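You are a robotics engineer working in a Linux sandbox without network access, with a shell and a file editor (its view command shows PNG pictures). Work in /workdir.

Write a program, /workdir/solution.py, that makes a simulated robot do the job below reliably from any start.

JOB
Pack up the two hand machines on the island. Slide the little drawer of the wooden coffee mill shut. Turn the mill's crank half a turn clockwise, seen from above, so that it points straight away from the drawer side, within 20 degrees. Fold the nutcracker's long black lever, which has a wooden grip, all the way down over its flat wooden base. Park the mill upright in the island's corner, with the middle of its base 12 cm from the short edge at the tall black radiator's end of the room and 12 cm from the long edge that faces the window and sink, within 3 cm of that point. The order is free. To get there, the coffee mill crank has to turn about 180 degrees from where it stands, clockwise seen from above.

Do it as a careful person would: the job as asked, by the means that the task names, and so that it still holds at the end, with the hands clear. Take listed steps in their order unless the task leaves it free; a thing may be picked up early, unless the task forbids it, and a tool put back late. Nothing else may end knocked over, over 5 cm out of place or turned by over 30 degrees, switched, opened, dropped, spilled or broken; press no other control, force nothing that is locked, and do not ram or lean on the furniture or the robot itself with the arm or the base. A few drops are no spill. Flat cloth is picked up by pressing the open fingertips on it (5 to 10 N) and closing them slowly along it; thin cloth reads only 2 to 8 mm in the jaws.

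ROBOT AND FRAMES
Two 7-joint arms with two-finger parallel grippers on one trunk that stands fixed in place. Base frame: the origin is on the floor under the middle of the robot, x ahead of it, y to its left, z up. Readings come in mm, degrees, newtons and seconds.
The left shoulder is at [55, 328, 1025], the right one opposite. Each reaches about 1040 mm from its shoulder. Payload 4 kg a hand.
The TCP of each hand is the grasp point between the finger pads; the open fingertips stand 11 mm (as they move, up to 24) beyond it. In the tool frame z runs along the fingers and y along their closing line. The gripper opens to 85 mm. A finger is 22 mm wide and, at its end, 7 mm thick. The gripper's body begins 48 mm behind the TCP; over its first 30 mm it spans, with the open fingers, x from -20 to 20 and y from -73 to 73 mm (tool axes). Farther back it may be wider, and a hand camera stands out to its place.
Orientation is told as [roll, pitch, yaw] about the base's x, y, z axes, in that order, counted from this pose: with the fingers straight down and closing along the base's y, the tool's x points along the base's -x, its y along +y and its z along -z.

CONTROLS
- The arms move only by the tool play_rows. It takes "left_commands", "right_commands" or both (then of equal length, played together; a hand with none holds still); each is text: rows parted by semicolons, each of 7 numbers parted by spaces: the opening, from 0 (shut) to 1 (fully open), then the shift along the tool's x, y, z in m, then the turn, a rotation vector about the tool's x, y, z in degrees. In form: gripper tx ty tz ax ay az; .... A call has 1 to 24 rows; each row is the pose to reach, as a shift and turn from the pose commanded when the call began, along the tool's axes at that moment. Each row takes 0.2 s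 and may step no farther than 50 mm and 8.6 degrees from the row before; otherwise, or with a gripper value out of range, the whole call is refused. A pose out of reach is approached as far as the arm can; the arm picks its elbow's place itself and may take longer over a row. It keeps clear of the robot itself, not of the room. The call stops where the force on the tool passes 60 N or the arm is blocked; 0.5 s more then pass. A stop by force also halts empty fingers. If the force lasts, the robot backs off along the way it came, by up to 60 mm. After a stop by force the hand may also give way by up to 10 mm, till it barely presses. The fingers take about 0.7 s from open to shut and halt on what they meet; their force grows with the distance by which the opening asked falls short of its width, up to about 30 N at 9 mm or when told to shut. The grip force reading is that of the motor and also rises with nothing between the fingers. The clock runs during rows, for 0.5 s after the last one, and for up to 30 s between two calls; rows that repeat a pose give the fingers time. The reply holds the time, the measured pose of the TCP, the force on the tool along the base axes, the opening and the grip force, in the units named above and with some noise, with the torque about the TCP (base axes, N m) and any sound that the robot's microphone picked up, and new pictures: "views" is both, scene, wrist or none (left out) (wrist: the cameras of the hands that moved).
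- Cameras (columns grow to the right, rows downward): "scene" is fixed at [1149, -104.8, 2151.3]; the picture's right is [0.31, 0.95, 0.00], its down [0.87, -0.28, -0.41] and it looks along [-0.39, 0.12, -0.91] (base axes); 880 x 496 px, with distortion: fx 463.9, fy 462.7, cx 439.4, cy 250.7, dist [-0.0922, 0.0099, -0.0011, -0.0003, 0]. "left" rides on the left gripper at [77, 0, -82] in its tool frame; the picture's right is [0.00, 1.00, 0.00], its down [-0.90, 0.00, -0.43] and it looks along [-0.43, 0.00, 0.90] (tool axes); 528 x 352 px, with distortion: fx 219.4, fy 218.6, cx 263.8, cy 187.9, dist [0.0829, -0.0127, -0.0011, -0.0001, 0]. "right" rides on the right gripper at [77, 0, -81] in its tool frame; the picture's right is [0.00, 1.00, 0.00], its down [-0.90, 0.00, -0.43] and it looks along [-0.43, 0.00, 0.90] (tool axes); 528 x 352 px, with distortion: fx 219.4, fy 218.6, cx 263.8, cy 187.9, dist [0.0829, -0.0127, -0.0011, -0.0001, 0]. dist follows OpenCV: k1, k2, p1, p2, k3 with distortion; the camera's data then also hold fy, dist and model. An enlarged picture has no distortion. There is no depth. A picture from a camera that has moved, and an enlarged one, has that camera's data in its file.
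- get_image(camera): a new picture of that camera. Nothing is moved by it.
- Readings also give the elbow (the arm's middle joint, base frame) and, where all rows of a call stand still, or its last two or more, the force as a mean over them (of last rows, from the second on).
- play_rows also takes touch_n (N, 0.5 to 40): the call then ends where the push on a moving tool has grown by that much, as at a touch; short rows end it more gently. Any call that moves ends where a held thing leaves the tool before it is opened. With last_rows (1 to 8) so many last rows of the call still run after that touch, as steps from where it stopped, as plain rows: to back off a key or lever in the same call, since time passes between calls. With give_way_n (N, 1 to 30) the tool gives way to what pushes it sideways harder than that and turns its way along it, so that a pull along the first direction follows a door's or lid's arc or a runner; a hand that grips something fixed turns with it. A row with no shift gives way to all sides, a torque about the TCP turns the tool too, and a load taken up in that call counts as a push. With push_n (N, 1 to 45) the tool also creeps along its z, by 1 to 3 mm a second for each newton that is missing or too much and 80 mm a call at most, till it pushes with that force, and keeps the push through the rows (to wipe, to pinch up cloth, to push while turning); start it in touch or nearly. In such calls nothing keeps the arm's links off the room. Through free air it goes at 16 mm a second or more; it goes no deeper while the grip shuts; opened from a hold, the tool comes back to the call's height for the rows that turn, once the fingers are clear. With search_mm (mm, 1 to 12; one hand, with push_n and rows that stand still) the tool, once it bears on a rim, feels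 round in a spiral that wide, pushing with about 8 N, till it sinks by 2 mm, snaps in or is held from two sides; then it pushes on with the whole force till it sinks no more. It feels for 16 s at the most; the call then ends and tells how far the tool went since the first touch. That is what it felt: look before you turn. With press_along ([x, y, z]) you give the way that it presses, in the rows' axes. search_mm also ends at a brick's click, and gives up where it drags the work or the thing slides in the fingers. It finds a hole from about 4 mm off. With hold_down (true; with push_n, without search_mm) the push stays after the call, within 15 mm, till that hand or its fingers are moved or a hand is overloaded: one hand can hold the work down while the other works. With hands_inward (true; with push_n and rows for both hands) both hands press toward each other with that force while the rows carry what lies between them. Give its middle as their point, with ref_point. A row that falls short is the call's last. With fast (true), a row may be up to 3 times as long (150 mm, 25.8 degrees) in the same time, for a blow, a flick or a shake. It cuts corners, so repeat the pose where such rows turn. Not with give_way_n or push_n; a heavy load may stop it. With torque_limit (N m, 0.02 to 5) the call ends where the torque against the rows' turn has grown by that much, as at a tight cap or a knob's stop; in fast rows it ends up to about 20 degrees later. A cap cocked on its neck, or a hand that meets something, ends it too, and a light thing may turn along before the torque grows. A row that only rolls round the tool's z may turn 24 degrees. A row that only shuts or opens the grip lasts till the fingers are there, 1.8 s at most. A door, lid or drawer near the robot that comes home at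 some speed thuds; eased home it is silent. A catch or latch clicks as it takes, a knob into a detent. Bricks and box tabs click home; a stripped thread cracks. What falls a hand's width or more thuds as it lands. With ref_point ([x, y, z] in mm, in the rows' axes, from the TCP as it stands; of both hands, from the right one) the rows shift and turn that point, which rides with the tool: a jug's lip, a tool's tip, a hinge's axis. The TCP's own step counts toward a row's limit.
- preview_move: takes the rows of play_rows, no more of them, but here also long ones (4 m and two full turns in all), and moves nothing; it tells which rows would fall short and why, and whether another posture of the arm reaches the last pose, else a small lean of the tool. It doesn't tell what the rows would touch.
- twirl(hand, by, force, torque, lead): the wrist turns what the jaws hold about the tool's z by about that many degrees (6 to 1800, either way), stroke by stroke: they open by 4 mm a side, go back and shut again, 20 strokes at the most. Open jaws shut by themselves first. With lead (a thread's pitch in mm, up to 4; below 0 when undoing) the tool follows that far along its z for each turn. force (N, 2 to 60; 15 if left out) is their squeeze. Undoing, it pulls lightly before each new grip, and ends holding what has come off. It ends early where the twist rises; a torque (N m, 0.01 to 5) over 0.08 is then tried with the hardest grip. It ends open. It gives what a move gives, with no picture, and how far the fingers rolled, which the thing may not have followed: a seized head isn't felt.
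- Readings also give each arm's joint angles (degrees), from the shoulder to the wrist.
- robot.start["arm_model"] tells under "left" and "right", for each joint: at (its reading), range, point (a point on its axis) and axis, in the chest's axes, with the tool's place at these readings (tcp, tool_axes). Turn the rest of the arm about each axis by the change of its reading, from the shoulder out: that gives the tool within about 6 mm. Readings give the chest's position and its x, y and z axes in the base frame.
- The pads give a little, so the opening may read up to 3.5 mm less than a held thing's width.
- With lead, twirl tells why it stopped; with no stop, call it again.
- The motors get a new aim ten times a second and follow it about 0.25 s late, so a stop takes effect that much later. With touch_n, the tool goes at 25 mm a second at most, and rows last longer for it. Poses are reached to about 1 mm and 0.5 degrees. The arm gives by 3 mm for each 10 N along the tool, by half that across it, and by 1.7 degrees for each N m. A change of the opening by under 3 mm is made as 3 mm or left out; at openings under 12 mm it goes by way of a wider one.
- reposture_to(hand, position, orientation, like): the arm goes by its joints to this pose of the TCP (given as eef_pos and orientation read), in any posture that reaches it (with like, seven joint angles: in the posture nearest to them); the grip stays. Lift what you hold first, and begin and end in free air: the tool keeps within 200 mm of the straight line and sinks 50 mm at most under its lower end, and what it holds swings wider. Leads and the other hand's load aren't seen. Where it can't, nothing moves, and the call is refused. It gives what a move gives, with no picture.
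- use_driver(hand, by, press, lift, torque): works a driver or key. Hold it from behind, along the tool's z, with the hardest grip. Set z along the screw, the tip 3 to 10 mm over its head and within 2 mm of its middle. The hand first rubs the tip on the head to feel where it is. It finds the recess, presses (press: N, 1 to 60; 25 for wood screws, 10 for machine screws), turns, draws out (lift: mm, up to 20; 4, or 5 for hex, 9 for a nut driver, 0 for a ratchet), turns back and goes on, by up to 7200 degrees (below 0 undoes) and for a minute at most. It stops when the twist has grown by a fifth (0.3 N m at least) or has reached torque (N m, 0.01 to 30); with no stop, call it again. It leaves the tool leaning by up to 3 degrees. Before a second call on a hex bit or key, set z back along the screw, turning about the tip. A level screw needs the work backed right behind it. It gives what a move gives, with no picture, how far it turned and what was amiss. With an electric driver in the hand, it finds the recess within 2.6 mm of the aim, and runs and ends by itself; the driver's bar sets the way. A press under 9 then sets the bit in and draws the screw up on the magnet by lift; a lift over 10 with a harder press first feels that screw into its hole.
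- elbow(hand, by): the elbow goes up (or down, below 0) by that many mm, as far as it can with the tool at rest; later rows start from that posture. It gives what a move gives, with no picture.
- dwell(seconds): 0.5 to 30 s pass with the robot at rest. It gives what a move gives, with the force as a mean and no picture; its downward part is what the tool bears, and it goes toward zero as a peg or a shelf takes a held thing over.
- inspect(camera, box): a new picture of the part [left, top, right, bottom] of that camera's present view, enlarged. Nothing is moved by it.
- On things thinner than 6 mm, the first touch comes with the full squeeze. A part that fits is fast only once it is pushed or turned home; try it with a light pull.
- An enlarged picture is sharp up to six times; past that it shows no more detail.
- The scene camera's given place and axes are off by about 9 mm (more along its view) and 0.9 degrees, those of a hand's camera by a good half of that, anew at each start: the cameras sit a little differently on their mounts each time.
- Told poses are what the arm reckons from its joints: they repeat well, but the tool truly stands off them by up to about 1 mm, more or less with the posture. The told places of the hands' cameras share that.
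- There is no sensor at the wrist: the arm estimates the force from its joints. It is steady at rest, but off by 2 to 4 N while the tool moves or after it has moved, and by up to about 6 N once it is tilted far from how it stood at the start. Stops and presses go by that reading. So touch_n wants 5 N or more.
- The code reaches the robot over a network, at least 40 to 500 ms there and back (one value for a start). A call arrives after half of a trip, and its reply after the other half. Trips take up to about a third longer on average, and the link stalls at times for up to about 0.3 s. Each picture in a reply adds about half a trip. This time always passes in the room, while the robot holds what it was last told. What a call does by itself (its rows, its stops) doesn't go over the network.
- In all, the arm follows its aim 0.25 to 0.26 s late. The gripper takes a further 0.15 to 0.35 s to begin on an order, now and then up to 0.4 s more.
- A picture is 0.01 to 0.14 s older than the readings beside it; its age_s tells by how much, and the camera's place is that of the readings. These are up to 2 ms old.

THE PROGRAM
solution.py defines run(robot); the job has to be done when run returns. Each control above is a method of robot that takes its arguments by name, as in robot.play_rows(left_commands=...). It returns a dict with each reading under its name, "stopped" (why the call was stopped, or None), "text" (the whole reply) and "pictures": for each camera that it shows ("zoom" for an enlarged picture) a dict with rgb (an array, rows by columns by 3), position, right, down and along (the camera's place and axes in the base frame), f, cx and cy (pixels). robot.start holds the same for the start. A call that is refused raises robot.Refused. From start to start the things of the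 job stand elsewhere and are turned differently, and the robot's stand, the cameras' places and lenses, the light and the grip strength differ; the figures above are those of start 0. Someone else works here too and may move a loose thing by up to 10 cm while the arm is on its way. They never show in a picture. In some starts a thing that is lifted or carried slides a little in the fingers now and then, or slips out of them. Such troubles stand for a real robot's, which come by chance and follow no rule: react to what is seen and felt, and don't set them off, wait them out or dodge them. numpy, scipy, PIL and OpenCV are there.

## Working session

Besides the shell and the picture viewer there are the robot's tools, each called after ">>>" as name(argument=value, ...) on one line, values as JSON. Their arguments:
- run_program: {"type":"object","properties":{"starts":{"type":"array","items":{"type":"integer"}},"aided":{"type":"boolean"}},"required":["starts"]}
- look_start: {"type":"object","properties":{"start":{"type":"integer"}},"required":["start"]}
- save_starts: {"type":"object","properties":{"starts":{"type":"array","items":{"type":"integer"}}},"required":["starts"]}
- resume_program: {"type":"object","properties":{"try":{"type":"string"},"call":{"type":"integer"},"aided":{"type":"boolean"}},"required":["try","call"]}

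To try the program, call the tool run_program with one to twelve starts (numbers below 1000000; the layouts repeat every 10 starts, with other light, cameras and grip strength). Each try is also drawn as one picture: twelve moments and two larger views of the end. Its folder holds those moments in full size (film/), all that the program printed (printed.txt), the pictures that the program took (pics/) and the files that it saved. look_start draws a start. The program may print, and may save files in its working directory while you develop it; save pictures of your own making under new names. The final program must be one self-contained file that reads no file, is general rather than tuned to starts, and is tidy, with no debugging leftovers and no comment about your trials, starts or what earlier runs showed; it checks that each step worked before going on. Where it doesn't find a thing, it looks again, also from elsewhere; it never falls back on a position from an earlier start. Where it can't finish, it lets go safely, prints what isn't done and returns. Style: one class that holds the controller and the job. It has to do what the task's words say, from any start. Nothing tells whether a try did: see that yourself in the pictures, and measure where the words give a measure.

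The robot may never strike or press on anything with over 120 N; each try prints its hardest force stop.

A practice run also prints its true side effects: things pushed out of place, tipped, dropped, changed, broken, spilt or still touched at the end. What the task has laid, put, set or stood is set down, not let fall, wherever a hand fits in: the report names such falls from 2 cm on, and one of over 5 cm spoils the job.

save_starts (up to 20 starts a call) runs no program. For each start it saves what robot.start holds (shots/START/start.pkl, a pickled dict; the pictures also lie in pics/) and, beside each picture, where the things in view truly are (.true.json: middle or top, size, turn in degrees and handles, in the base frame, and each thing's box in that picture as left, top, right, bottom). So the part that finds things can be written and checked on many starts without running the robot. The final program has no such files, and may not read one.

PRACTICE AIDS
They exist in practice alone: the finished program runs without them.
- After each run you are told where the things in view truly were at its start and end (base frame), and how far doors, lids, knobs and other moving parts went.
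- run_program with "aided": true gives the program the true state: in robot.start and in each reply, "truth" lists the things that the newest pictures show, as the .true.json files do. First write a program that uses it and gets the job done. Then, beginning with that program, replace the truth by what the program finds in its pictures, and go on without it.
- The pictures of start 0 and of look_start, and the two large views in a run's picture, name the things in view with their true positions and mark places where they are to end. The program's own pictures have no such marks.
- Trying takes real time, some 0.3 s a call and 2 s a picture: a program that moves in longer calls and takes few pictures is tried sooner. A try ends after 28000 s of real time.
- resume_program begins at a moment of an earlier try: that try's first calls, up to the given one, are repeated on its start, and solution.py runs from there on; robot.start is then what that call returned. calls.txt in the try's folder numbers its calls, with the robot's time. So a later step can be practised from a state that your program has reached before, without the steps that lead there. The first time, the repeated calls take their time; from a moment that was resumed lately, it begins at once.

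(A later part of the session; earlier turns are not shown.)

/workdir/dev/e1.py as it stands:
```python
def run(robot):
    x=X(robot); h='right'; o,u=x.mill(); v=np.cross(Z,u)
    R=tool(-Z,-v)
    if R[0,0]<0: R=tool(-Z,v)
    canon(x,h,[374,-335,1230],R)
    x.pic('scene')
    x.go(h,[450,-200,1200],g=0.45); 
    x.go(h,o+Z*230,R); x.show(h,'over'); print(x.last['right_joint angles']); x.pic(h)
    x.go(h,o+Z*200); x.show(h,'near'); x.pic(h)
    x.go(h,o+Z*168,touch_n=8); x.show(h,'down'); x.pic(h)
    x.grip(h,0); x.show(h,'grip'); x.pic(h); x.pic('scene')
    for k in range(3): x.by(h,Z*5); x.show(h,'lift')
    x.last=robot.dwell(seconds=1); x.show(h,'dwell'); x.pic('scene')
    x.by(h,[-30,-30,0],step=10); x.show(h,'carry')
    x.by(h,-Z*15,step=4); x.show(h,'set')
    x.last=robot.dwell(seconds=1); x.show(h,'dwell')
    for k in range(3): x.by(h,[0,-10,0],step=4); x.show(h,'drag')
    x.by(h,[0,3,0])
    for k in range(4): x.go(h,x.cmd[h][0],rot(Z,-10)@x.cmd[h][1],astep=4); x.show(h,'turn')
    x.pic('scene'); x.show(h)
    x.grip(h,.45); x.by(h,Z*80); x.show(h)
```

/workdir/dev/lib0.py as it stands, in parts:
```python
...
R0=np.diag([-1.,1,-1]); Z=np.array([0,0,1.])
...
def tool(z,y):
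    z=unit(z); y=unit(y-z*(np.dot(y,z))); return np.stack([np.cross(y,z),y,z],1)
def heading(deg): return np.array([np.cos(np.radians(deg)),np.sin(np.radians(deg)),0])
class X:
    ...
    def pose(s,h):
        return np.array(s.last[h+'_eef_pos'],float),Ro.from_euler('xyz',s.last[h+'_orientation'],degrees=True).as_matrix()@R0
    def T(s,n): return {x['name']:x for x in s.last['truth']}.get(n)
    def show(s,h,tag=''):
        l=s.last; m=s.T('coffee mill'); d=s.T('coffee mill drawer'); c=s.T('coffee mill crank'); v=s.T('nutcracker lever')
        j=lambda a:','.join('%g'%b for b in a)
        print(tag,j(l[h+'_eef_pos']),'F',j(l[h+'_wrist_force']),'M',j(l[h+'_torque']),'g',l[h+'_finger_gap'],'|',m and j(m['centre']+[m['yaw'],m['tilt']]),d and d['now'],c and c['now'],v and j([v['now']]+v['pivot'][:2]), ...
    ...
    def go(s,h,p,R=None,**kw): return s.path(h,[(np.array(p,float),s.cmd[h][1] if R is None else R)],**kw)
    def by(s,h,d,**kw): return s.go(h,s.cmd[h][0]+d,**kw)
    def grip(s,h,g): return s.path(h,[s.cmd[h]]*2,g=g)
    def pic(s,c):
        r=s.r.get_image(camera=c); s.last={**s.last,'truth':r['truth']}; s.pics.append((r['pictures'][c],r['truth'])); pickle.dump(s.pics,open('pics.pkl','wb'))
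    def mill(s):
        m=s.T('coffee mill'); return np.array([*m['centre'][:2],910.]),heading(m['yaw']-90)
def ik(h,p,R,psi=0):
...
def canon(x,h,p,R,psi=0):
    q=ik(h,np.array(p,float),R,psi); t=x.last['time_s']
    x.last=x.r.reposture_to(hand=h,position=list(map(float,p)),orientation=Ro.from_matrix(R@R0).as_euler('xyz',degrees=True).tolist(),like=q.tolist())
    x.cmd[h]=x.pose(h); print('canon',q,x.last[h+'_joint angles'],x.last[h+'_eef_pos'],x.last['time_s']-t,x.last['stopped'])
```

View /workdir/runs/012_start7/film.png

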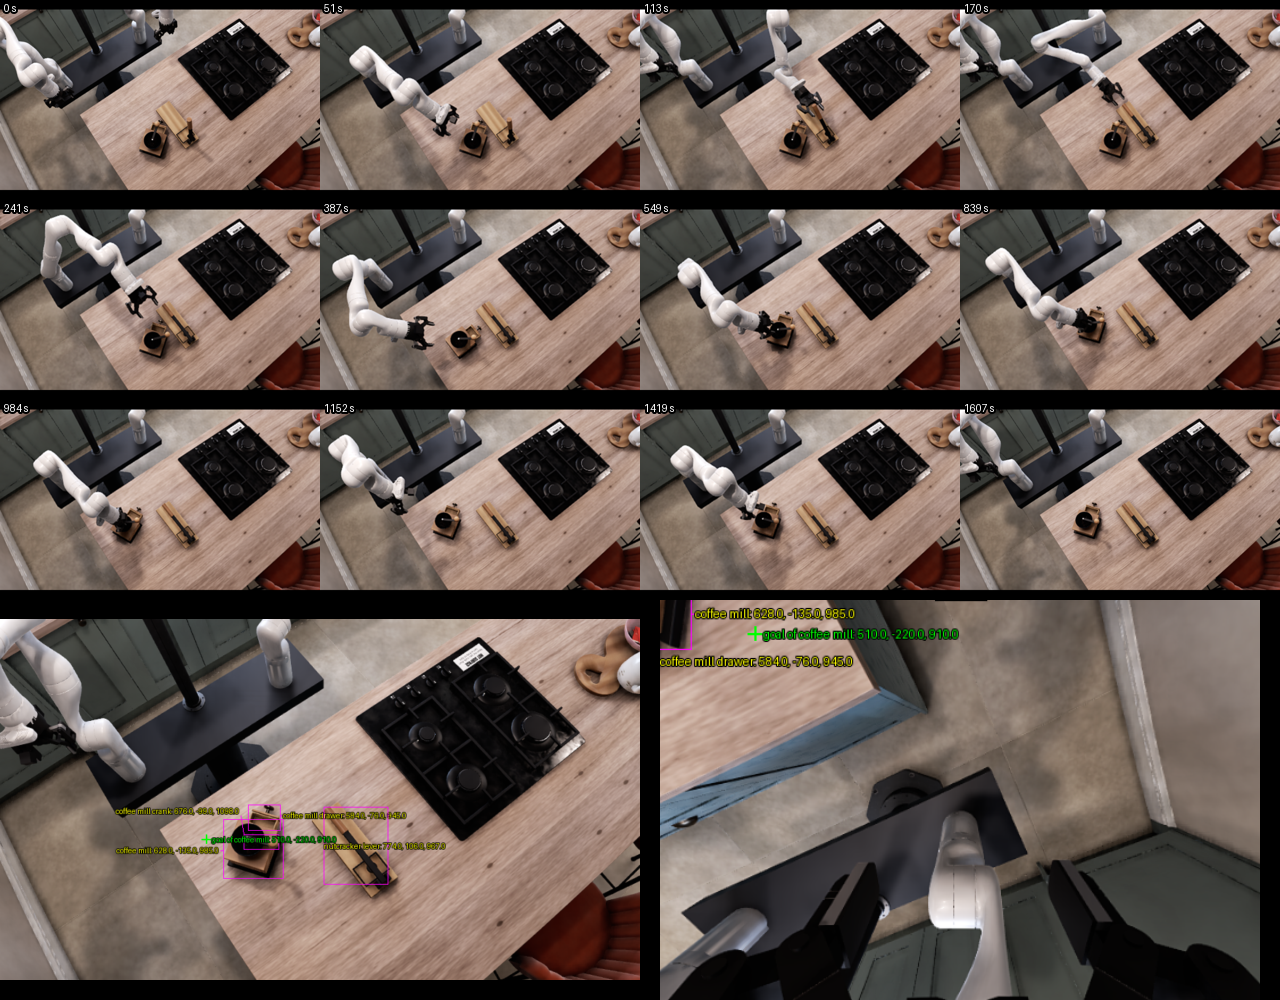

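```bash
cd /workdir; cp dev/lib0.py solution.py; cat >> solution.py <<'E'

def run(robot):
    x=X(robot); h='right'; x.g[h]=38/85
    x.show(h,'start')
    x.grip(h,0); x.show(h,'shut')
    for k in range(4):
        x.by(h,[0,0,5.]); x.show(h,'up')
        x.last=robot.dwell(seconds=1); x.show(h,'  dw')
    x.last=robot.inspect(camera='scene',box=[330,230,480,400]); x.pic('right')
    for k in range(2):
        x.by(h,[0,0,10.]); x.show(h,'up')
    for k in range(3):
        ok=x.by(h,[-30,-10,0.],touch_n=9); x.show(h,'side')
        if not ok:
            print(x.last['text'][:700]); x.last=robot.dwell(seconds=0.5); x.show(h,'  dw'); x.cmd[h]=x.pose(h)
    x.last=robot.inspect(camera='scene',box=[330,230,480,400])
    x.go(h,[*x.cmd[h][0][:2],1080],touch_n=20,step=2); x.show(h,'down')
    x.grip(h,0.45); x.show(h,'open')
E
```

```text
(no output)
```

>>> resume_program(try="012_start7", call=161, aided=true)

```text
start 7: the program ran to its end; ended at 437 s after 19 calls; force stops 0; side effects: none; picture: runs/013_start7/film.png
truly, at the start (base frame, mm): coffee mill drawer middle [765.0, -14.0, 945.0], slid to 50.0 (shut 0.0, open 70.0); coffee mill crank middle [773.0, -26.0, 1098.0], turned to 90.0 degrees (shut 0.0, open 360.0); nutcracker lever middle [884.0, 106.0, 1112.0], turned to 74.9 degrees (shut 75.0, open 0.0); coffee mill middle [808.0, -75.0, 985.0], turned -145.0 degrees; island far end top [850.0, 20.0, 910.0], turned -180.0 degrees; front right hob knob middle [497.0, 535.0, 928.0], turned to 0.0 degrees (shut 0.0, open 150.0); rear right hob knob middle [497.0, 605.0, 928.0], turned to 0.0 degrees (shut 0.0, open 150.0); front right burner cap middle [640.0, 525.0, 941.0], turned 180.0 degrees; front left hob knob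 middle [497.0, 675.0, 928.0], turned to 0.0 degrees (shut 0.0, open 150.0)
truly, at the end (base frame, mm): coffee mill drawer middle [759.0, -53.0, 945.0], slid to 50.0 (shut 0.0, open 70.0); coffee mill crank middle [798.0, -78.0, 1098.0], turned to 128.1 degrees (shut 0.0, open 360.0); nutcracker lever middle [774.0, 106.0, 967.0], turned to -0.0 degrees (shut 75.0, open 0.0); coffee mill middle [763.0, -127.0, 985.0], turned -177.0 degrees; island far end top [850.0, 20.0, 910.0], turned -180.0 degrees; bench nutcracker middle [795.0, 106.0, 947.0], turned -180.0 degrees
truly, parts that move: coffee mill drawer slides from 0 (shut) to 70 (open) mm: 50 at the start, 49.9 to 50.1 on the way, 50 at the end; coffee mill crank turns from 0 (shut) to 360 (open) degrees: 90 at the start, 90 to 162.9 on the way, 128.1 at the end; nutcracker lever turns from 75 (shut) to 0 (open) degrees: 74.9 at the start, -0 to 74.9 on the way, -0 at the end; front right hob knob turns from 0 (shut) to 150 (open) degrees: 0 at the start, 0 to 0 on the way, 0 at the end; rear right hob knob turns from 0 (shut) to 150 (open) degrees: 0 at the start, 0 to 0 on the way, 0 at the end; front left hob knob turns from 0 (shut) to 150 (open) degrees: 0 at the start, 0 to 0 on the way, 0 at the end
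start 764.8,-128.9,1081.1 F -0.5,1.2,2.3 M -0.56,-0.04,-0.15 g 38.3 | 763,-129,985,-177,0 49.9 128.3 -0,924,106  
shut 765,-129,1080.9 F 0.3,1.3,2.4 M -0.75,0.06,-0.27 g 11.6 | 763,-129,985,-177,0 49.9 128.1 -0,924,106  
up 765,-129,1081 F -0.5,1,-4.6 M -0.74,0.18,-0.17 g 11.6 | 763,-129,985,-177,0 49.9 128.1 -0,924,106  
  dw 765,-129,1081 F -2.7,0,-8 M -0.79,0.18,-0.17 g 11.6 | 763,-129,985,-177,0 49.9 128.1 -0,924,106  
up 765.5,-128.2,1086.3 F -0.5,0.7,-9.2 M -0.85,0.3,-0.07 g 11.6 | 763,-128,985,-177,0 49.9 128.2 -0,924,106  
  dw 765.5,-128.2,1086.3 F -0.5,0.9,-9.3 M -0.86,0.29,-0.09 g 11.6 | 763,-128,985,-177,0 49.9 128.2 -0,924,106  
up 765.3,-129,1096.3 F 0.7,3.4,-10.8 M -0.66,0.28,0.01 g 11.9 | 763,-128,985,-177,0 49.9 128.1 -0,924,106  
  dw 765.1,-128.8,1096.7 F 1.4,3.2,-9.1 M -0.54,0.22,0.05 g 11.9 | 763,-128,985,-177,0 49.9 128.1 -0,924,106  
up 764.8,-129.1,1100.5 F 0.8,3.4,-10.4 M -0.54,0.33,0 g 11.9 | 763,-128,985,-177,0 49.9 128.0 -0,924,106  
  dw 764.8,-129.4,1100.6 F 0.5,3.5,-10.4 M -0.53,0.31,0.03 g 11.9 | 763,-128,986,-177,0 49.9 128.0 -0,924,106  
up 764.8,-129.4,1116.8 F 0.5,-0.1,2.5 M -0.51,0.25,0.19 g 0.0 | 763,-127,985,-177,0 50.0 128.1 -0,924,106 stopped in row 1 (right hand): the held thing left the tool; 
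up 765.4,-129,1123.8 F 0.5,1.7,2.7 M -0.58,0.3,0.09 g 0.0 | 763,-127,985,-177,0 50.0 128.1 -0,924,106  
side 735.1,-139.2,1124.9 F -0.6,2.1,1.1 M -0.63,0.01,0.07 g 0.0 | 763,-127,985,-177,0 50.0 128.1 -0,924,106  
side 705.1,-149.2,1124.4 F 0.4,1.3,1.8 M -0.39,0.16,-0.01 g 0.0 | 763,-127,985,-177,0 50.0 128.1 -0,924,106  
side 675.4,-159.3,1124.3 F 0.5,0.1,1.7 M -0.39,0.31,0.02 g 0.0 | 763,-127,985,-177,0 50.0 128.1 -0,924,106  
down 675.2,-158.8,1076.8 F -0.2,1.5,2.4 M -0.47,0.17,-0.08 g 0.0 | 763,-127,985,-177,0 50.0 128.1 -0,924,106  
open 675.1,-159,1077.8 F -0.6,1.5,2 M -0.44,0.03,-0.15 g 38.0 | 763,-127,985,-177,0 50.0 128.1 -0,924,106
```

```bash
cd /workdir; awk '/PLAN \(.carry/{print substr($0,1,60); c=0} /close_in True/{c=3; print; next} c>0{print substr($0,1,170); c--}' runs/012_start7/log.txt | sed -n 30,150p | sed 's/q \[[^]]*\]//; s/924.   106.   180.    -0.//' | tail -75
```

```text
855 PLAN ('carry', 'right', 25, 180) [ 514.  -219.2  127.4  
877 close_in True err [ 2.5  0.1  0.4 -0.7 -0.9]
879    play r [ 669.5 -125.1 1081.7] F [-4.2 -1.2  1.7] g 11.6  T [ 667.  -126.  -233.    67.    49.5   ] (
881    play r [ 670.6 -125.3 1095.7] F [  0.5  -0.4 -11.1] g 11.9  T [ 669.  -125.  -233.    66.2   49.5   
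887    play r [ 590.3 -171.1 1108.9] F [ 3.1  0.1 -6.3] g 12.9  T [ 624.  -162.  -256.    45.1   49.5   ] (
903 PLAN ('carry', 'right', 12, 180) [ 513.9 -219.2  105.7  
934 close_in True err [ 1.5 -0.7 -0.3 -0.5 -0.4]
936    play r [ 653.5 -151.4 1081.4] F [-0.8  0.5  1. ] g 11.6  T [ 652.  -153.  -254.    51.    49.4   ] (
937    play r [ 654.2 -150.9 1095. ] F [ -0.9  -0.9 -11.2] g 11.6  T [ 652.  -152.  -254.    50.6   49.5   
941    play r [ 630.1 -156.8 1102.7] F [ 2.8  2.8 -5.7] g 11.9  T [ 638.  -152.  -249.    55.1   49.5   ] (
956 PLAN ('carry', 'right', 12, 180) [ 513.8 -219.4  113.2  
983 close_in True err [ 1.7 -0.5  0.2 -0.7 -0.6]
984    play r [ 645.1 -145.6 1081.3] F [-1.5  0.2  1.4] g 11.6  T [ 643.  -147.  -247.    56.8   49.5   ] (
986    play r [ 645.7 -145.8 1094.7] F [ -2.3   2.4 -10.6] g 11.6  T [ 644.  -147.  -247.    56.4   49.5   
990    play r [ 612.3 -157.2 1104.2] F [ 1.1  5.3 -5.3] g 11.9  T [ 623.  -149.  -239.    64.4   49.5   ] (
1005 PLAN ('carry', 'right', 12, 0) [ 513.7 -219.4  124.5   
1036 close_in True err [ 2.1  0.3 -0.6 -0.6 -1.4]
1038    play r [ 630.9 -139.1 1081.6] F [0.  2.1 0.7] g 11.6  T [ 628.  -141.  -235.    69.3   49.5   ] (0, 910.0)   
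1039    play r [ 631.1 -138.8 1098.8] F [-0.4  1.1 -7.7] g 11.9  T [ 628.  -141.  -235.    69.4   49.5   ] (0, 910.0)   
1042    play r [ 630.3 -139.5 1100.1] F [ 3.9  2.4 -7.3] g 11.9  T [ 628.  -141.  -235.    69.4   49.5   ] (0, 910.0) sto
1057 PLAN ('carry', 'right', 12, 0) [ 513.6 -219.1  124.5   
1081 close_in True err [ 2.5  1.  -0.6 -0.5 -1.6]
1083    play r [ 631.2 -138.5 1082.4] F [-1.5  1.3  2.6] g 11.6  T [ 628.  -141.  -235.    69.2   49.5   ] (0, 910.0)   
1084    play r [ 632.5 -138.8 1099.4] F [  1.6   1.4 -10.5] g 11.9  T [ 630.  -140.  -237.    67.9   49.6   ] (0, 910.0) 
1087    play r [ 626.8 -142.6 1102.1] F [-0.1  2.9 -8.6] g 11.9  T [ 628.  -142.  -237.    67.7   49.6   ] (2, 910.0) sto
1102 PLAN ('carry', 'right', 12, 0) [ 513.6 -219.   123.1   
1125 close_in True err [ 2.5  0.4  0.1 -0.5 -1.7]
1127    play r [ 633.5 -137.9 1081.9] F [-2.2  0.2  3.3] g 11.6  T [ 630.  -140.  -237.    67.6   49.6   ] (0, 910.0)   
1128    play r [ 633.4 -137.7 1095.3] F [-1.2 -0.4 -7.9] g 11.9  T [ 631.  -140.  -237.    67.5   49.6   ] (0, 910.0)   
1136    play r [ 540.4 -199.2 1101.7] F [ 0.5  2.9 -0.8] g 12.5  T [ 586.  -170.  -237.    70.9   49.6   ] (35, 907.0) st
1152 PLAN ('carry', 'right', 12, 0) [ 513.6 -218.9  123.8   
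1179 close_in True err [ 2.2  0.6 -0.2 -0.4 -1.5]
1181    play r [ 632.2 -136.9 1082.1] F [-1.5 -0.8  3.6] g 11.6  T [ 629.  -139.  -236.    75.7   49.4   ] (0, 910.0)   
1183    play r [ 632.3 -136.7 1096.1] F [-2.4 -0.2 -8. ] g 11.9  T [ 629.  -139.  -236.    75.6   49.4   ] (0, 910.0)   
1190    play r [ 536.3 -202.  1100.3] F [0.  2.4 0. ] g 12.5  T [ 583.  -170.  -236.    77.8   49.4   ] (36, 906.0) stopp
1206 PLAN ('carry', 'right', 12, 0) [ 513.6 -218.8  125.3   
1234 close_in True err [ 1.7  0.9 -0.8 -0.4 -1.5]
1236    play r [ 629.9 -135.8 1081.7] F [0.8 0.2 2.9] g 11.6  T [ 627.  -138.  -234.    81.1   49.3   ] (0, 910.0)   
1238    play r [ 630.3 -135.7 1095.9] F [-0.1  0.4 -7. ] g 11.9  T [ 627.  -138.  -234.    81.1   49.3   ] (0, 910.0)   
1245    play r [ 532.4 -204.9 1098.8] F [0.4 2.1 0.7] g 11.9  T [ 579.  -172.  -234.    82.3   49.3   ] (37, 906.0) stopp
1260 PLAN ('carry', 'right', 12, 0) [ 513.5 -218.7  125.6   
1288 close_in True err [ 2.7  1.  -0.5 -0.4 -1.4]
1290    play r [ 629.3 -135.6 1081. ] F [-0.4  0.3  3. ] g 11.6  T [ 625.  -138.  -234.    84.4   49.1   ] (0, 910.0)   
1292    play r [ 629.3 -135.5 1095.7] F [-2.6 -1.  -8.7] g 11.9  T [ 626.  -137.  -234.    84.4   49.1   ] (0, 910.0)   
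1295    play r [ 606.6 -151.5 1104.8] F [ 4.6  0.8 -5.9] g 11.9  T [ 616.  -145.  -234.    84.2   49.1   ] (9, 909.0) sto
1311 PLAN ('carry', 'right', 12, 0) [ 513.5 -218.7  125.7   
1334 close_in True err [ 1.8  0.2 -0.4 -0.4 -1.4]
1336    play r [ 628.8 -135.9 1081.7] F [0.5 0.4 1.9] g 11.6  T [ 626.  -137.  -234.    84.7   49.    ] (0, 910.0)   
1337    play r [ 629.4 -135.6 1097.8] F [-2.4  0.8 -9.7] g 11.9  T [ 626.  -137.  -234.    84.6   49.    ] (0, 910.0)   
1340    play r [ 628.5 -136.  1100.2] F [ 2.2  3.2 -6.2] g 11.9  T [ 626.  -137.  -234.    84.7   49.    ] (0, 910.0) sto
1356 PLAN ('carry', 'right', 12, 0) [ 513.4 -218.7  125.6   
1378 close_in True err [ 2.3  0.6 -0.5 -0.4 -1.5]
1380    play r [ 629.4 -135.2 1082.2] F [-1.8  0.   2.3] g 11.6  T [ 626.  -137.  -234.    84.5   49.    ] (0, 910.0)   
1382    play r [ 630.  -135.2 1096.3] F [-2.6 -0.2 -9.7] g 11.9  T [ 627.  -137.  -234.    84.5   49.    ] (0, 910.0)   
1389    play r [ 534.5 -203.5 1100. ] F [ 0.9  0.2 -1.6] g 11.9  T [ 580. -171. -234.   85.   49.  924.  106.  180.   -0.] (37, 906.0) stopped in 
1404 PLAN ('carry', 'right', 12, 0) [ 513.4 -218.6  125.5   
1429 close_in True err [ 2.7  1.1 -0.6 -0.3 -1.4]
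1430    play r [ 630.1 -134.9 1081.4] F [0.2 0.2 1.6] g 11.6  T [ 626.  -137.  -234.    87.5   48.7   ] (0, 910.0)   
1432    play r [ 630.4 -134.6 1097.9] F [-2.7  1.6 -9.3] g 11.9  T [ 627.  -136.  -234.    87.5   48.7   ] (0, 910.0)   
1435    play r [ 630.  -134.7 1099.1] F [ 0.6  1.7 -7.6] g 11.9  T [ 627.  -136.  -234.    87.6   48.7   ] (0, 910.0) sto
1450 PLAN ('carry', 'right', 12, 0) [ 513.4 -218.6  125.4   
1472 close_in True err [ 1.9  0.3 -0.6 -0.3 -1.4]
1474    play r [ 629.7 -135.  1081.7] F [ 2.1 -0.1  2.2] g 11.6  T [ 627.  -136.  -234.    87.4   48.7   ] (0, 910.0)   
1476    play r [ 630.  -134.6 1095.8] F [ 0.1  0.  -8. ] g 11.9  T [ 627.  -136.  -234.    87.3   48.7   ] (0, 910.0)   
1483    play r [ 536.9 -201.  1099.7] F [ 1.8  2.1 -0.9] g 11.9  T [ 582.  -169.  -234.    87.5   48.7   ] (36, 906.0) st
1498 PLAN ('carry', 'right', 12, 0) [ 513.4 -218.5  125.5   
1525 close_in True err [ 2.1  1.1 -0.5 -0.3 -1.4]
1527    play r [ 631.1 -133.8 1081.2] F [-2.4 -0.6  1.8] g 11.6  T [ 627.  -136.  -234.    89.6   48.3   ] (0, 910.0)   
1528    play r [ 631.5 -133.4 1096.2] F [-1.7 -0.7 -8.3] g 11.9  T [ 628.  -135.  -234.    89.5   48.3   ] (0, 910.0)   
1535    play r [ 538.  -200.1 1098.5] F [ 1.   1.9 -2.5] g 11.9  T [ 582.  -168.  -234.    89.3   48.3   ] (36, 906.0) st
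1550 PLAN ('carry', 'right', 12, 0) [ 513.3 -218.5  125.9   
1577 close_in True err [ 2.5  0.7 -0.2 -0.3 -1.4]
1579    play r [ 631.4 -132.9 1081.7] F [-0.2 -0.6  1.6] g 11.6  T [ 627.  -135.  -234.    89.4   48.3   ] (0, 910.0)   
1580    play r [ 631.5 -133.  1098.6] F [  0.1   1.3 -10.9] g 11.9  T [ 628.  -135.  -234.    89.4   48.3   ] (0, 910.0) 
1583    play r [ 628.5 -134.9 1100.5] F [ 1.1  1.4 -6.3] g 11.9  T [ 627.  -135.  -234.    89.5   48.3   ] (1, 910.0) sto
```

```bash
cd /workdir; ls runs/013_start7/pics runs/004_start0/pics runs/005_start0/pics | head -60; cat dev/e3.py | head -60
```

```text
runs/004_start0/pics:
000_left.json
000_left.png
000_right.json
000_right.png
000_scene.json
000_scene.png
001_zoom.json
001_zoom.png
002_zoom.json
002_zoom.png

runs/005_start0/pics:
000_left.json
000_left.png
000_right.json
000_right.png
000_scene.json
000_scene.png
001_scene.json
001_scene.png
004_right.json
004_right.png
006_right.json
006_right.png
009_right.json
009_right.png
011_right.json
011_right.png
018_scene.json
018_scene.png
034_scene.json
034_scene.png

runs/013_start7/pics:
207_zoom.json
207_zoom.png
208_right.json
208_right.png
214_zoom.json
214_zoom.png
def run(robot):
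    x=X(robot); h='right'; o,u=x.mill(); v=np.cross(Z,u); o0=o.copy(); nv0=x.T('nutcracker lever')['pivot']
    F=lambda:np.array(x.last[h+'_wrist_force'])
    def st(): m=x.T('coffee mill'); return '%s y%d t%s'%((np.array(m['centre'][:2])-o0[:2]).astype(int),m['yaw'],m['tilt'])
    a0=np.degrees(np.arctan2(u[1],u[0]))
    def kp(a,z=200): 
        c=heading(a); return o+c*78+Z*z,tool(-Z,np.cross(c,Z)*sg)
    for sg in(1,-1):
        q=[ik(h,*kp(a0-k))[6] for k in(0,90,180)]
        if abs(q[0]-q[2])<260 and abs(q[0]+q[2]-2*q[1])<90: break
    def canon(p,R):
        x.last=x.r.reposture_to(hand=h,position=list(map(float,p)),orientation=Ro.from_matrix(R@R0).as_euler('xyz',degrees=True).tolist(),like=ik(h,np.array(p,float),R).tolist()); x.cmd[h]=x.pose(h)
    canon([374,-335,1230],kp(a0)[1])
    x.go(h,[420,-200,1200],g=0.6); x.go(h,*kp(a0,250)); o,u=x.mill(); a0=np.degrees(np.arctan2(u[1],u[0])); x.go(h,*kp(a0,250))
    x.go(h,*kp(a0,204),touch_n=8); f0=F(); x.grip(h,0); fs=[]
    for k in range(0,180,45): x.path(h,[kp(a0-j,204) for j in range(k+5,k+46,5)]); fs.append(round(float((F()-f0)@heading(a0-k-45+90)),1))
    x.grip(h,.6); x.by(h,Z*50); print('crank',fs,x.T('coffee mill crank')['now'],st())
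    o,u=x.mill(); c=heading(a0-180); R=x.cmd[h][1]
    x.go(h,o+Z*250,g=38/85); x.go(h,o+Z*168,touch_n=8); f0=F(); x.grip(h,0); x.by(h,Z*18); w=F()-f0; x.by(h,[0,-30,0]); x.by(h,[0,30,0]);z=x.T('coffee mill')['foot_top_z']; g=x.last[h+'_finger_gap'];  x.by(h,-Z*18,step=3); x.grip(h,38/85); x.go(h,o+Z*250)
    print('lift',w,z,g,st(),x.last['right_finger_force'])
    o,u=x.mill(); v=np.cross(Z,u)
    R=tool(-Z*np.cos(.3)-u*np.sin(.3),-v)
    if R[:,0]@u<0: R=tool(R[:,2],v)
    x.go(h,[430,-150,1200],g=0); canon([400,-150,1200],R)
    x.go(h,o+u*170+Z*200); o,u=x.mill(); x.go(h,o+u*170+Z*45); fs=[]
    for k in (160,140,120,106,103,100):
        x.go(h,o+u*k+Z*45,step=3,touch_n=15); fs.append((round(float(F()@u),1),x.T('coffee mill drawer')['now']))
    print('drawer',fs,st())
    x.go(h,o+u*130+Z*60); x.go(h,o+u*140+Z*250); x.go(h,[374,-335,1230])
    h='left'; l=x.T('nutcracker lever'); pv=np.array(l['pivot']); ax=np.array(l['axis'],float); d=np.cross(Z,ax)
    def lp(a,t,off=0):
        R=tool(-d*np.sin(np.radians(t))-Z*np.cos(np.radians(t)),-ax); a=np.radians(a); return pv+(d*np.cos(a)+Z*np.sin(a))*235-R[:,2]*off,R
    canon([374,335,1230],lp(0,60)[1]); fs=[]
    for a,b,t in ((75,40,65),(40,0,60)):
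        x.go(h,*lp(a,t,80),g=.6); l=x.T('nutcracker lever'); pv=np.array(l['pivot']); ax=np.array(l['axis'],float); d=np.cross(Z,ax); x.go(h,*lp(a,t,80)); x.go(h,*lp(a,t),touch_n=8); f0=F(); x.grip(h,0)
        for m,n in ((a,(a+b)//2),((a+b)//2,b)):
            x.path(h,[lp(k,t-a+k) for k in np.linspace(m,n,6)[1:]]); fs.append(round(float((F()-f0)@(Z*np.cos(np.radians(n))-d*np.sin(np.radians(n)))),1))
        x.grip(h,.6); x.go(h,*lp(b,t-a+b,80)); fs.append(('at',x.T('nutcracker lever')['now']))
    print('lever',fs,np.array(x.T('nutcracker lever')['pivot'])-nv0)
```

View /workdir/runs/013_start7/pics/208_right.png

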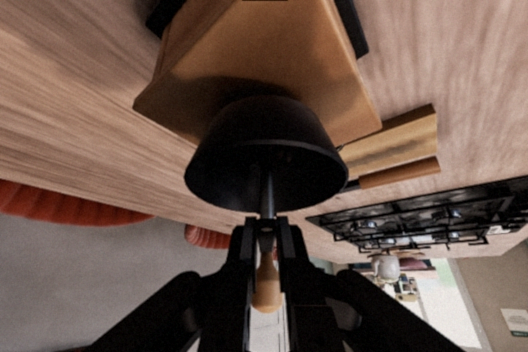

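```bash
cd /workdir; ls runs/012_start7/pics | tr '\n' ' ' | cut -c1-900; cat runs/010_start*/printed.txt | grep lift
```

```text
000_left.json 000_left.png 000_right.json 000_right.png 000_scene.json 000_scene.png 014_zoom.json 014_zoom.png 015_zoom.json 015_zoom.png 021_right.json 021_right.png 022_zoom.json 022_zoom.png 026_right.json 026_right.png 027_zoom.json 027_zoom.png 038_left.json 038_left.png 039_zoom.json 039_zoom.png 046_left.json 046_left.png 059_left.json 059_left.png 060_zoom.json 060_zoom.png 068_left.json 068_left.png 069_zoom.json 069_zoom.png 075_left.json 075_left.png 089_left.json 089_left.png 090_zoom.json 090_zoom.png 104_right.json 104_right.png 105_zoom.json 105_zoom.png 111_right.json 111_right.png 122_right.json 122_right.png 123_zoom.json 123_zoom.png 131_right.json 131_right.png 132_zoom.json 132_zoom.png 138_right.json 138_right.png 155_right.json 155_right.png 156_zoom.json 156_zoom.png 160_right.json 160_right.png 161_zoom.json 161_zoom.png 166_right.json 166_right.png 183_right.js
lift [  0.7   0.  -16.6] [923.0, 1076.0] 11.7 [ 0 -3] y-146 t0 0.1
lift [ -1.4  -0.6 -16.8] [923.0, 1079.0] 11.6 [-3  1] y-146 t0 0.1
lift [ -1.5   1.3 -17.7] [924.0, 1081.0] 11.3 [-2  1] y-146 t0 0.0
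lift [ -0.6  -1.4 -18.1] [923.0, 1079.0] 11.6 [-2  1] y-146 t0 0.0
lift [  0.6   0.9 -18.6] [910.0, 1066.0] 11.6 [ 1 -3] y-148 t0 0.0
lift [  0.4   0.7 -18.7] [925.0, 1079.0] 11.5 [-1 -1] y-146 t0 0.1
```

```bash
cd /workdir
cp dev/lib0.py solution.py; cat >> solution.py <<'E'

def run(robot):
    x=X(robot); h='right'; o,u=x.mill()
    a=np.degrees(np.arctan2(u[1],u[0]))-90
    def R(lean):
        z=heading(a)*np.sin(np.radians(lean))-Z*np.cos(np.radians(lean)); r=tool(z,np.cross(Z,heading(a)))
        return r if r[2,0]>0 else tool(z,-r[:,1])
    def sh(t): x.show(h,t); print('      ff',x.last['right_finger_force'],x.T('coffee mill')['foot_top_z'])
    canon(x,h,[330,-380,1260],tool(-Z,np.array([0,1.,0])))
    def can(p,r):
        q=ik(h,p,r)
        if abs(q[6])>150 or abs(q[4])>150: q[4]=(q[4]+360)%360-180; q[6]=(q[6]+360)%360-180; q[5]=-q[5]
        x.last=robot.reposture_to(hand=h,position=list(map(float,p)),orientation=Ro.from_matrix(r@R0).as_euler('xyz',degrees=True).tolist(),like=q.tolist()); x.cmd[h]=x.pose(h); print(q,x.last['right_joint angles'])
    r=R(80); can(o+Z*260-r[:,2]*130,r)
    x.go(h,o+Z*112-r[:,2]*110,r); x.pic('right'); o,u=x.mill()
    x.go(h,o+Z*112-r[:,2]*3,touch_n=8); sh('in'); x.pic('right')
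    for z in (112,116,120,108):
        x.go(h,o+Z*z-r[:,2]*3,touch_n=8,g=1); x.grip(h,0); sh('z%d'%z); x.grip(h,1)
    x.go(h,o+Z*111-r[:,2]*3,touch_n=8,g=1); x.grip(h,0)
    x.by(h,Z*22,step=4); x.last=robot.dwell(seconds=1); sh('lift'); x.pic('right')
    x.by(h,[-120,-60,0],step=15); sh('moved'); x.by(h,[120,60,0],step=15); sh('back')
    x.by(h,-Z*22,step=3); sh('down'); x.grip(h,1); sh('open')
    x.by(h,-r[:,2]*110); r=R(62); o,u=x.mill()
    x.go(h,o+Z*148-r[:,2]*110,r,g=40/85); x.go(h,o+Z*148-r[:,2]*8,touch_n=8); sh('S in'); x.pic('right'); x.grip(h,0); sh('shut')
    x.by(h,Z*24,step=4); x.last=robot.dwell(seconds=1); sh('lift'); x.pic('right')
    x.by(h,[-120,-60,0],step=15); sh('moved'); x.by(h,[120,60,0],step=15); sh('back')
    x.by(h,-Z*24,step=3); sh('down'); x.grip(h,40/85); sh('open'); x.by(h,-r[:,2]*110)
E
```

```text
(no output)
```

>>> run_program(starts=[7], aided=true)

```text
start 7: the program ran to its end; ended at 96 s after 40 calls; force stops 0; side effects: nutcracker lever was not taken as far as it goes; picture: runs/014_start7/film.png
truly, at the start (base frame, mm): coffee mill drawer middle [765.0, -14.0, 945.0], slid to 50.0 (shut 0.0, open 70.0); coffee mill crank middle [773.0, -26.0, 1098.0], turned to 90.0 degrees (shut 0.0, open 360.0); nutcracker lever middle [884.0, 106.0, 1112.0], turned to 74.9 degrees (shut 75.0, open 0.0); coffee mill middle [808.0, -75.0, 985.0], turned -145.0 degrees; island far end top [850.0, 20.0, 910.0], turned -180.0 degrees; front right hob knob middle [497.0, 535.0, 928.0], turned to 0.0 degrees (shut 0.0, open 150.0); rear right hob knob middle [497.0, 605.0, 928.0], turned to 0.0 degrees (shut 0.0, open 150.0); front right burner cap middle [640.0, 525.0, 941.0], turned 180.0 degrees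; front left hob knob middle [497.0, 675.0, 928.0], turned to 0.0 degrees (shut 0.0, open 150.0)
truly, at the end (base frame, mm): coffee mill drawer middle [754.0, -18.0, 945.0], slid to 50.1 (shut 0.0, open 70.0); coffee mill crank middle [764.0, -29.0, 1098.0], turned to 92.0 degrees (shut 0.0, open 360.0); nutcracker lever middle [884.0, 106.0, 1112.0], turned to 74.9 degrees (shut 75.0, open 0.0); coffee mill middle [796.0, -80.0, 985.0], turned -146.0 degrees; island far end top [850.0, 20.0, 910.0], turned -180.0 degrees; front right hob knob middle [497.0, 535.0, 928.0], turned to 0.0 degrees (shut 0.0, open 150.0); rear right hob knob middle [497.0, 605.0, 928.0], turned to 0.0 degrees (shut 0.0, open 150.0); bench nutcracker middle [795.0, 106.0, 947.0], turned -180.0 degrees; front right burner cap middle [640.0, 525.0, 941.0], turned 180.0 degrees; front left hob knob middle [497.0, 675.0, 928.0], turned to 0.0 degrees (shut 0.0, open 150.0)
truly, parts that move: coffee mill drawer slides from 0 (shut) to 70 (open) mm: 50 at the start, 50 to 50.3 on the way, 50.1 at the end; coffee mill crank turns from 0 (shut) to 360 (open) degrees: 90 at the start, 90 to 93.9 on the way, 92 at the end; nutcracker lever turns from 75 (shut) to 0 (open) degrees: 74.9 at the start, 74.9 to 74.9 on the way, 74.9 at the end; front right hob knob turns from 0 (shut) to 150 (open) degrees: 0 at the start, 0 to 0 on the way, 0 at the end; rear right hob knob turns from 0 (shut) to 150 (open) degrees: 0 at the start, 0 to 0 on the way, 0 at the end; front left hob knob turns from 0 (shut) to 150 (open) degrees: 0 at the start, 0 to 0 on the way, 0 at the end
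50.0 90.0 74.9,924,106  
      ff 0.2 [910.0, 1061.0]
z112 806.6,-80.8,1023.6 F -0.7,-2.5,4.7 M -0.15,0.46,0.06 g 75.2 | 808,-75,985,-145,0 50.0 90.0 74.9,924,106  
      ff 19.7 [910.0, 1061.0]
z116 806.9,-80.4,1026.1 F 1.4,-2.8,2.8 M -0.34,0.52,0.05 g 76.9 | 808,-75,985,-145,0 50.0 90.0 74.9,924,106  
      ff 19.5 [910.0, 1061.0]
z120 806.8,-80.4,1029.9 F 0.6,-3.4,2.1 M -0.42,0.32,-0.09 g 79.2 | 808,-75,985,-145,0 50.0 90.0 74.9,924,106  
      ff 20.1 [910.0, 1061.0]
z108 806.7,-80.7,1023.7 F 0.7,-2.8,8.7 M -0.46,0.5,-0.08 g 75.2 | 808,-75,985,-145,0 50.0 90.0 74.9,924,106  
      ff 19.5 [910.0, 1061.0]
SHORT ['right_joint angles: [11.3, 44.7, 3.9, 94.4, -141.2, 44.9, 152.6]']
lift 806.8,-77.3,1025.8 F 2.6,-0.7,-11.9 M -0.63,0.35,0.04 g 75.6 | 806,-73,987,-145,2 50.0 90.0 74.9,924,106  
      ff 19.9 [910.0, 1065.0]
moved 686.8,-141.7,1025.7 F 1.5,1.2,-15.5 M -0.28,0.27,0.09 g 75.9 | 687,-138,987,-147,1 50.3 93.9 74.9,924,106  
      ff 20.0 [910.0, 1064.0]
back 805.1,-77,1030 F -2.7,0,-10.7 M -0.59,0.65,-0.13 g 75.9 | 801,-75,991,-145,6 50.2 93.9 74.9,924,106  
      ff 19.8 [909.0, 1072.0]
SHORT ['right_joint angles: [11.0, 45.3, 3.6, 94.8, -142.5, 47.4, 154.2]']
down 805.1,-77.6,1029.4 F -6.3,-3.7,2.1 M -0.46,0.7,0.02 g 75.6 | 802,-76,990,-145,5 50.2 93.9 74.9,924,106  
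      ff 19.7 [909.0, 1071.0]
open 804.5,-78.4,1031.5 F -3.3,-1.6,-1.7 M -0.43,0.2,0.04 g 85.1 | 798,-78,987,-145,2 50.2 92.8 74.9,924,106  
      ff 0.0 [910.0, 1065.0]
S in 755.3,-106.9,1081.8 F 1.2,1.7,2.9 M -0.49,0.52,0.04 g 40.3 | 796,-80,985,-146,0 50.1 92.0 74.9,924,106 stopped in row 2 (right hand): the force on the tool changed 
      ff 0.5 [910.0, 1061.0]
shut 756,-107.8,1081.8 F 1.7,1.3,1.9 M -0.54,0.39,0.11 g 0.0 | 796,-80,985,-146,0 50.1 92.0 74.9,924,106  
      ff 14.0 [910.0, 1061.0]
lift 755.6,-107.8,1105.4 F -0.1,0.1,2.6 M -0.34,0.27,0.04 g 0.0 | 796,-80,985,-146,0 50.1 92.0 74.9,924,106  
      ff 14.1 [910.0, 1061.0]
moved 635,-167.6,1105.5 F -1.2,1.6,3.4 M -0.59,0.49,-0.38 g 0.0 | 796,-80,985,-146,0 50.1 92.0 74.9,924,106  
      ff 14.3 [910.0, 1061.0]
back 755.9,-107,1105.1 F 1.3,1.1,1.5 M -0.24,0.32,0.13 g 0.0 | 796,-80,985,-146,0 50.1 92.0 74.9,924,106  
      ff 14.2 [910.0, 1061.0]
down 755.7,-108.3,1081.8 F 1.6,0.7,2.1 M -0.47,0.49,0.28 g 0.0 | 796,-80,985,-146,0 50.1 92.0 74.9,924,106  
      ff 13.7 [910.0, 1061.0]
open 755.7,-108.3,1082.1 F 1.1,0.4,3.2 M -0.41,0.49,0.29 g 39.9 | 796,-80,985,-146,0 50.1 92.0 74.9,924,106  
      ff 0.0 [910.0, 1061.0]
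```

```bash
cd /workdir; head -8 runs/014_start7/printed.txt | cut -c1-250; cat runs/014_start7/calls.txt | tr '\n' ';'; ls runs/014_start7/pics; python3 - <<'E'
import cv2,numpy as np,glob
fs=sorted(glob.glob('/workdir/runs/014_start7/pics/0*_right.png'))[1:]
ims=[cv2.imread(f)[::-1,::-1] for f in fs[:4]]
while len(ims)<4: ims.append(ims[0]*0)
cv2.imwrite('/tmp/a.png',np.vstack([np.hstack(ims[:2]),np.hstack(ims[2:])]))
E
```

```text
canon [ -10.5   -1.9   -0.    68.7   -0.   113.3 -169.5] [0.7, -2.3, 10.8, 69.0, 0.4, 113.2, -169.9] [330.1, -380.7, 1259.5] 18.0 None
[   1.    18.6   -0.   105.8 -119.9   39.5  133.4] [2.4, 18.4, 1.8, 105.9, -119.9, 39.8, 132.9]
in 806.2,-75.9,1023.3 F -0.3,-0.2,3.7 M -0.37,0.37,0.29 g 85.1 | 808,-75,985,-145,0 50.0 90.0 74.9,924,106  
      ff 0.2 [910.0, 1061.0]
z112 806.6,-80.8,1023.6 F -0.7,-2.5,4.7 M -0.15,0.46,0.06 g 75.2 | 808,-75,985,-145,0 50.0 90.0 74.9,924,106  
      ff 19.7 [910.0, 1061.0]
z116 806.9,-80.4,1026.1 F 1.4,-2.8,2.8 M -0.34,0.52,0.05 g 76.9 | 808,-75,985,-145,0 50.0 90.0 74.9,924,106  
      ff 19.5 [910.0, 1061.0]
1 18.0 s reposture_to;2 33.9 s reposture_to;3 35.5 s play_rows;4 35.5 s get_image;5 40.5 s play_rows;6 40.6 s get_image;7 41.5 s play_rows;8 43.0 s play_rows;9 44.8 s play_rows;10 45.6 s play_rows;11 47.5 s play_rows;12 48.9 s play_rows;13 49.6 s play_rows;14 51.5 s play_rows;15 53.3 s play_rows;16 54.4 s play_rows;17 56.4 s play_rows;18 58.2 s play_rows;19 59.0 s play_rows;20 60.6 s play_rows;21 62.4 s play_rows;22 63.9 s dwell;23 64.0 s get_image;24 66.5 s play_rows;25 68.9 s play_rows;26 71.0 s play_rows;27 73.3 s play_rows;28 75.2 s play_rows;29 77.6 s play_rows;30 80.7 s play_rows;31 80.8 s get_image;32 82.2 s play_rows;33 84.1 s play_rows;34 85.7 s dwell;35 85.7 s get_image;36 88.2 s play_rows;37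 90.5 s play_rows;38 92.7 s play_rows;39 94.5 s play_rows;40 95.8 s play_rows;000_left.json
000_left.png
000_right.json
000_right.png
000_scene.json
000_scene.png
006_right.json
006_right.png
009_right.json
009_right.png
030_right.json
030_right.png
040_right.json
040_right.png
045_right.json
045_right.png
```

View /tmp/a.png

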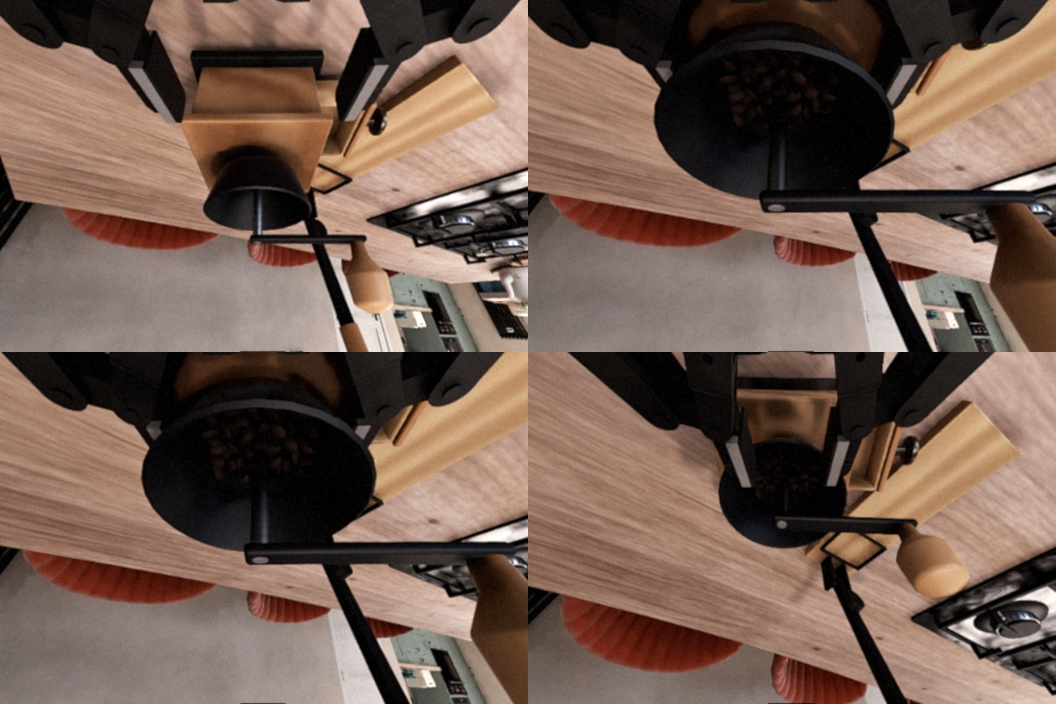

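```bash
cd /workdir; cp dev/lib0.py solution.py; sed -i "/SHORT/d" solution.py; cat >> solution.py <<'E'

def run(robot):
    x=X(robot); h='right'; o,u=x.mill()
    a=np.degrees(np.arctan2(u[1],u[0]))-90
    def R(lean):
        z=heading(a)*np.sin(np.radians(lean))-Z*np.cos(np.radians(lean)); r=tool(z,np.cross(Z,heading(a)))
        return r if r[2,0]>0 else tool(z,-r[:,1])
    def sh(t):
        l=x.last; m=x.T('coffee mill'); p,r=x.pose(h)
        print(t,'%.1f'%l['time_s'],'e',p-x.cmd[h][0],'rot',Ro.from_matrix(r@x.cmd[h][1].T).as_rotvec(degrees=True),'z%.0f'%(p[2]-910),'F',np.array(l['right_wrist_force']),'g',l['right_finger_gap'],m['centre'][2]-985,m['tilt'],(l['stopped'] or '')[:20])
    def dw(n):
        for _ in range(n): x.last=robot.dwell(seconds=1); sh('  ')
    x.cmd[h]=(o+Z*112-R(80)[:,2]*3,R(80))
    x.go(h,o+Z*115-R(80)[:,2]*3); sh('in'); x.grip(h,0); sh('shut')
    x.by(h,Z*20,step=4); sh('lift'); dw(3)
    x.by(h,Z*10,step=4); sh('lift'); dw(1)
    x.by(h,[-120,-60,0],step=15); sh('moved'); dw(1); x.by(h,[-120,-60,0],step=15); sh('moved');dw(1); x.by(h,[120,60,0],step=15); sh('back')
    x.by(h,-Z*30,step=3); sh('down'); dw(2); x.grip(h,1); sh('open'); dw(3)
E
```

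```text
(no output)
```

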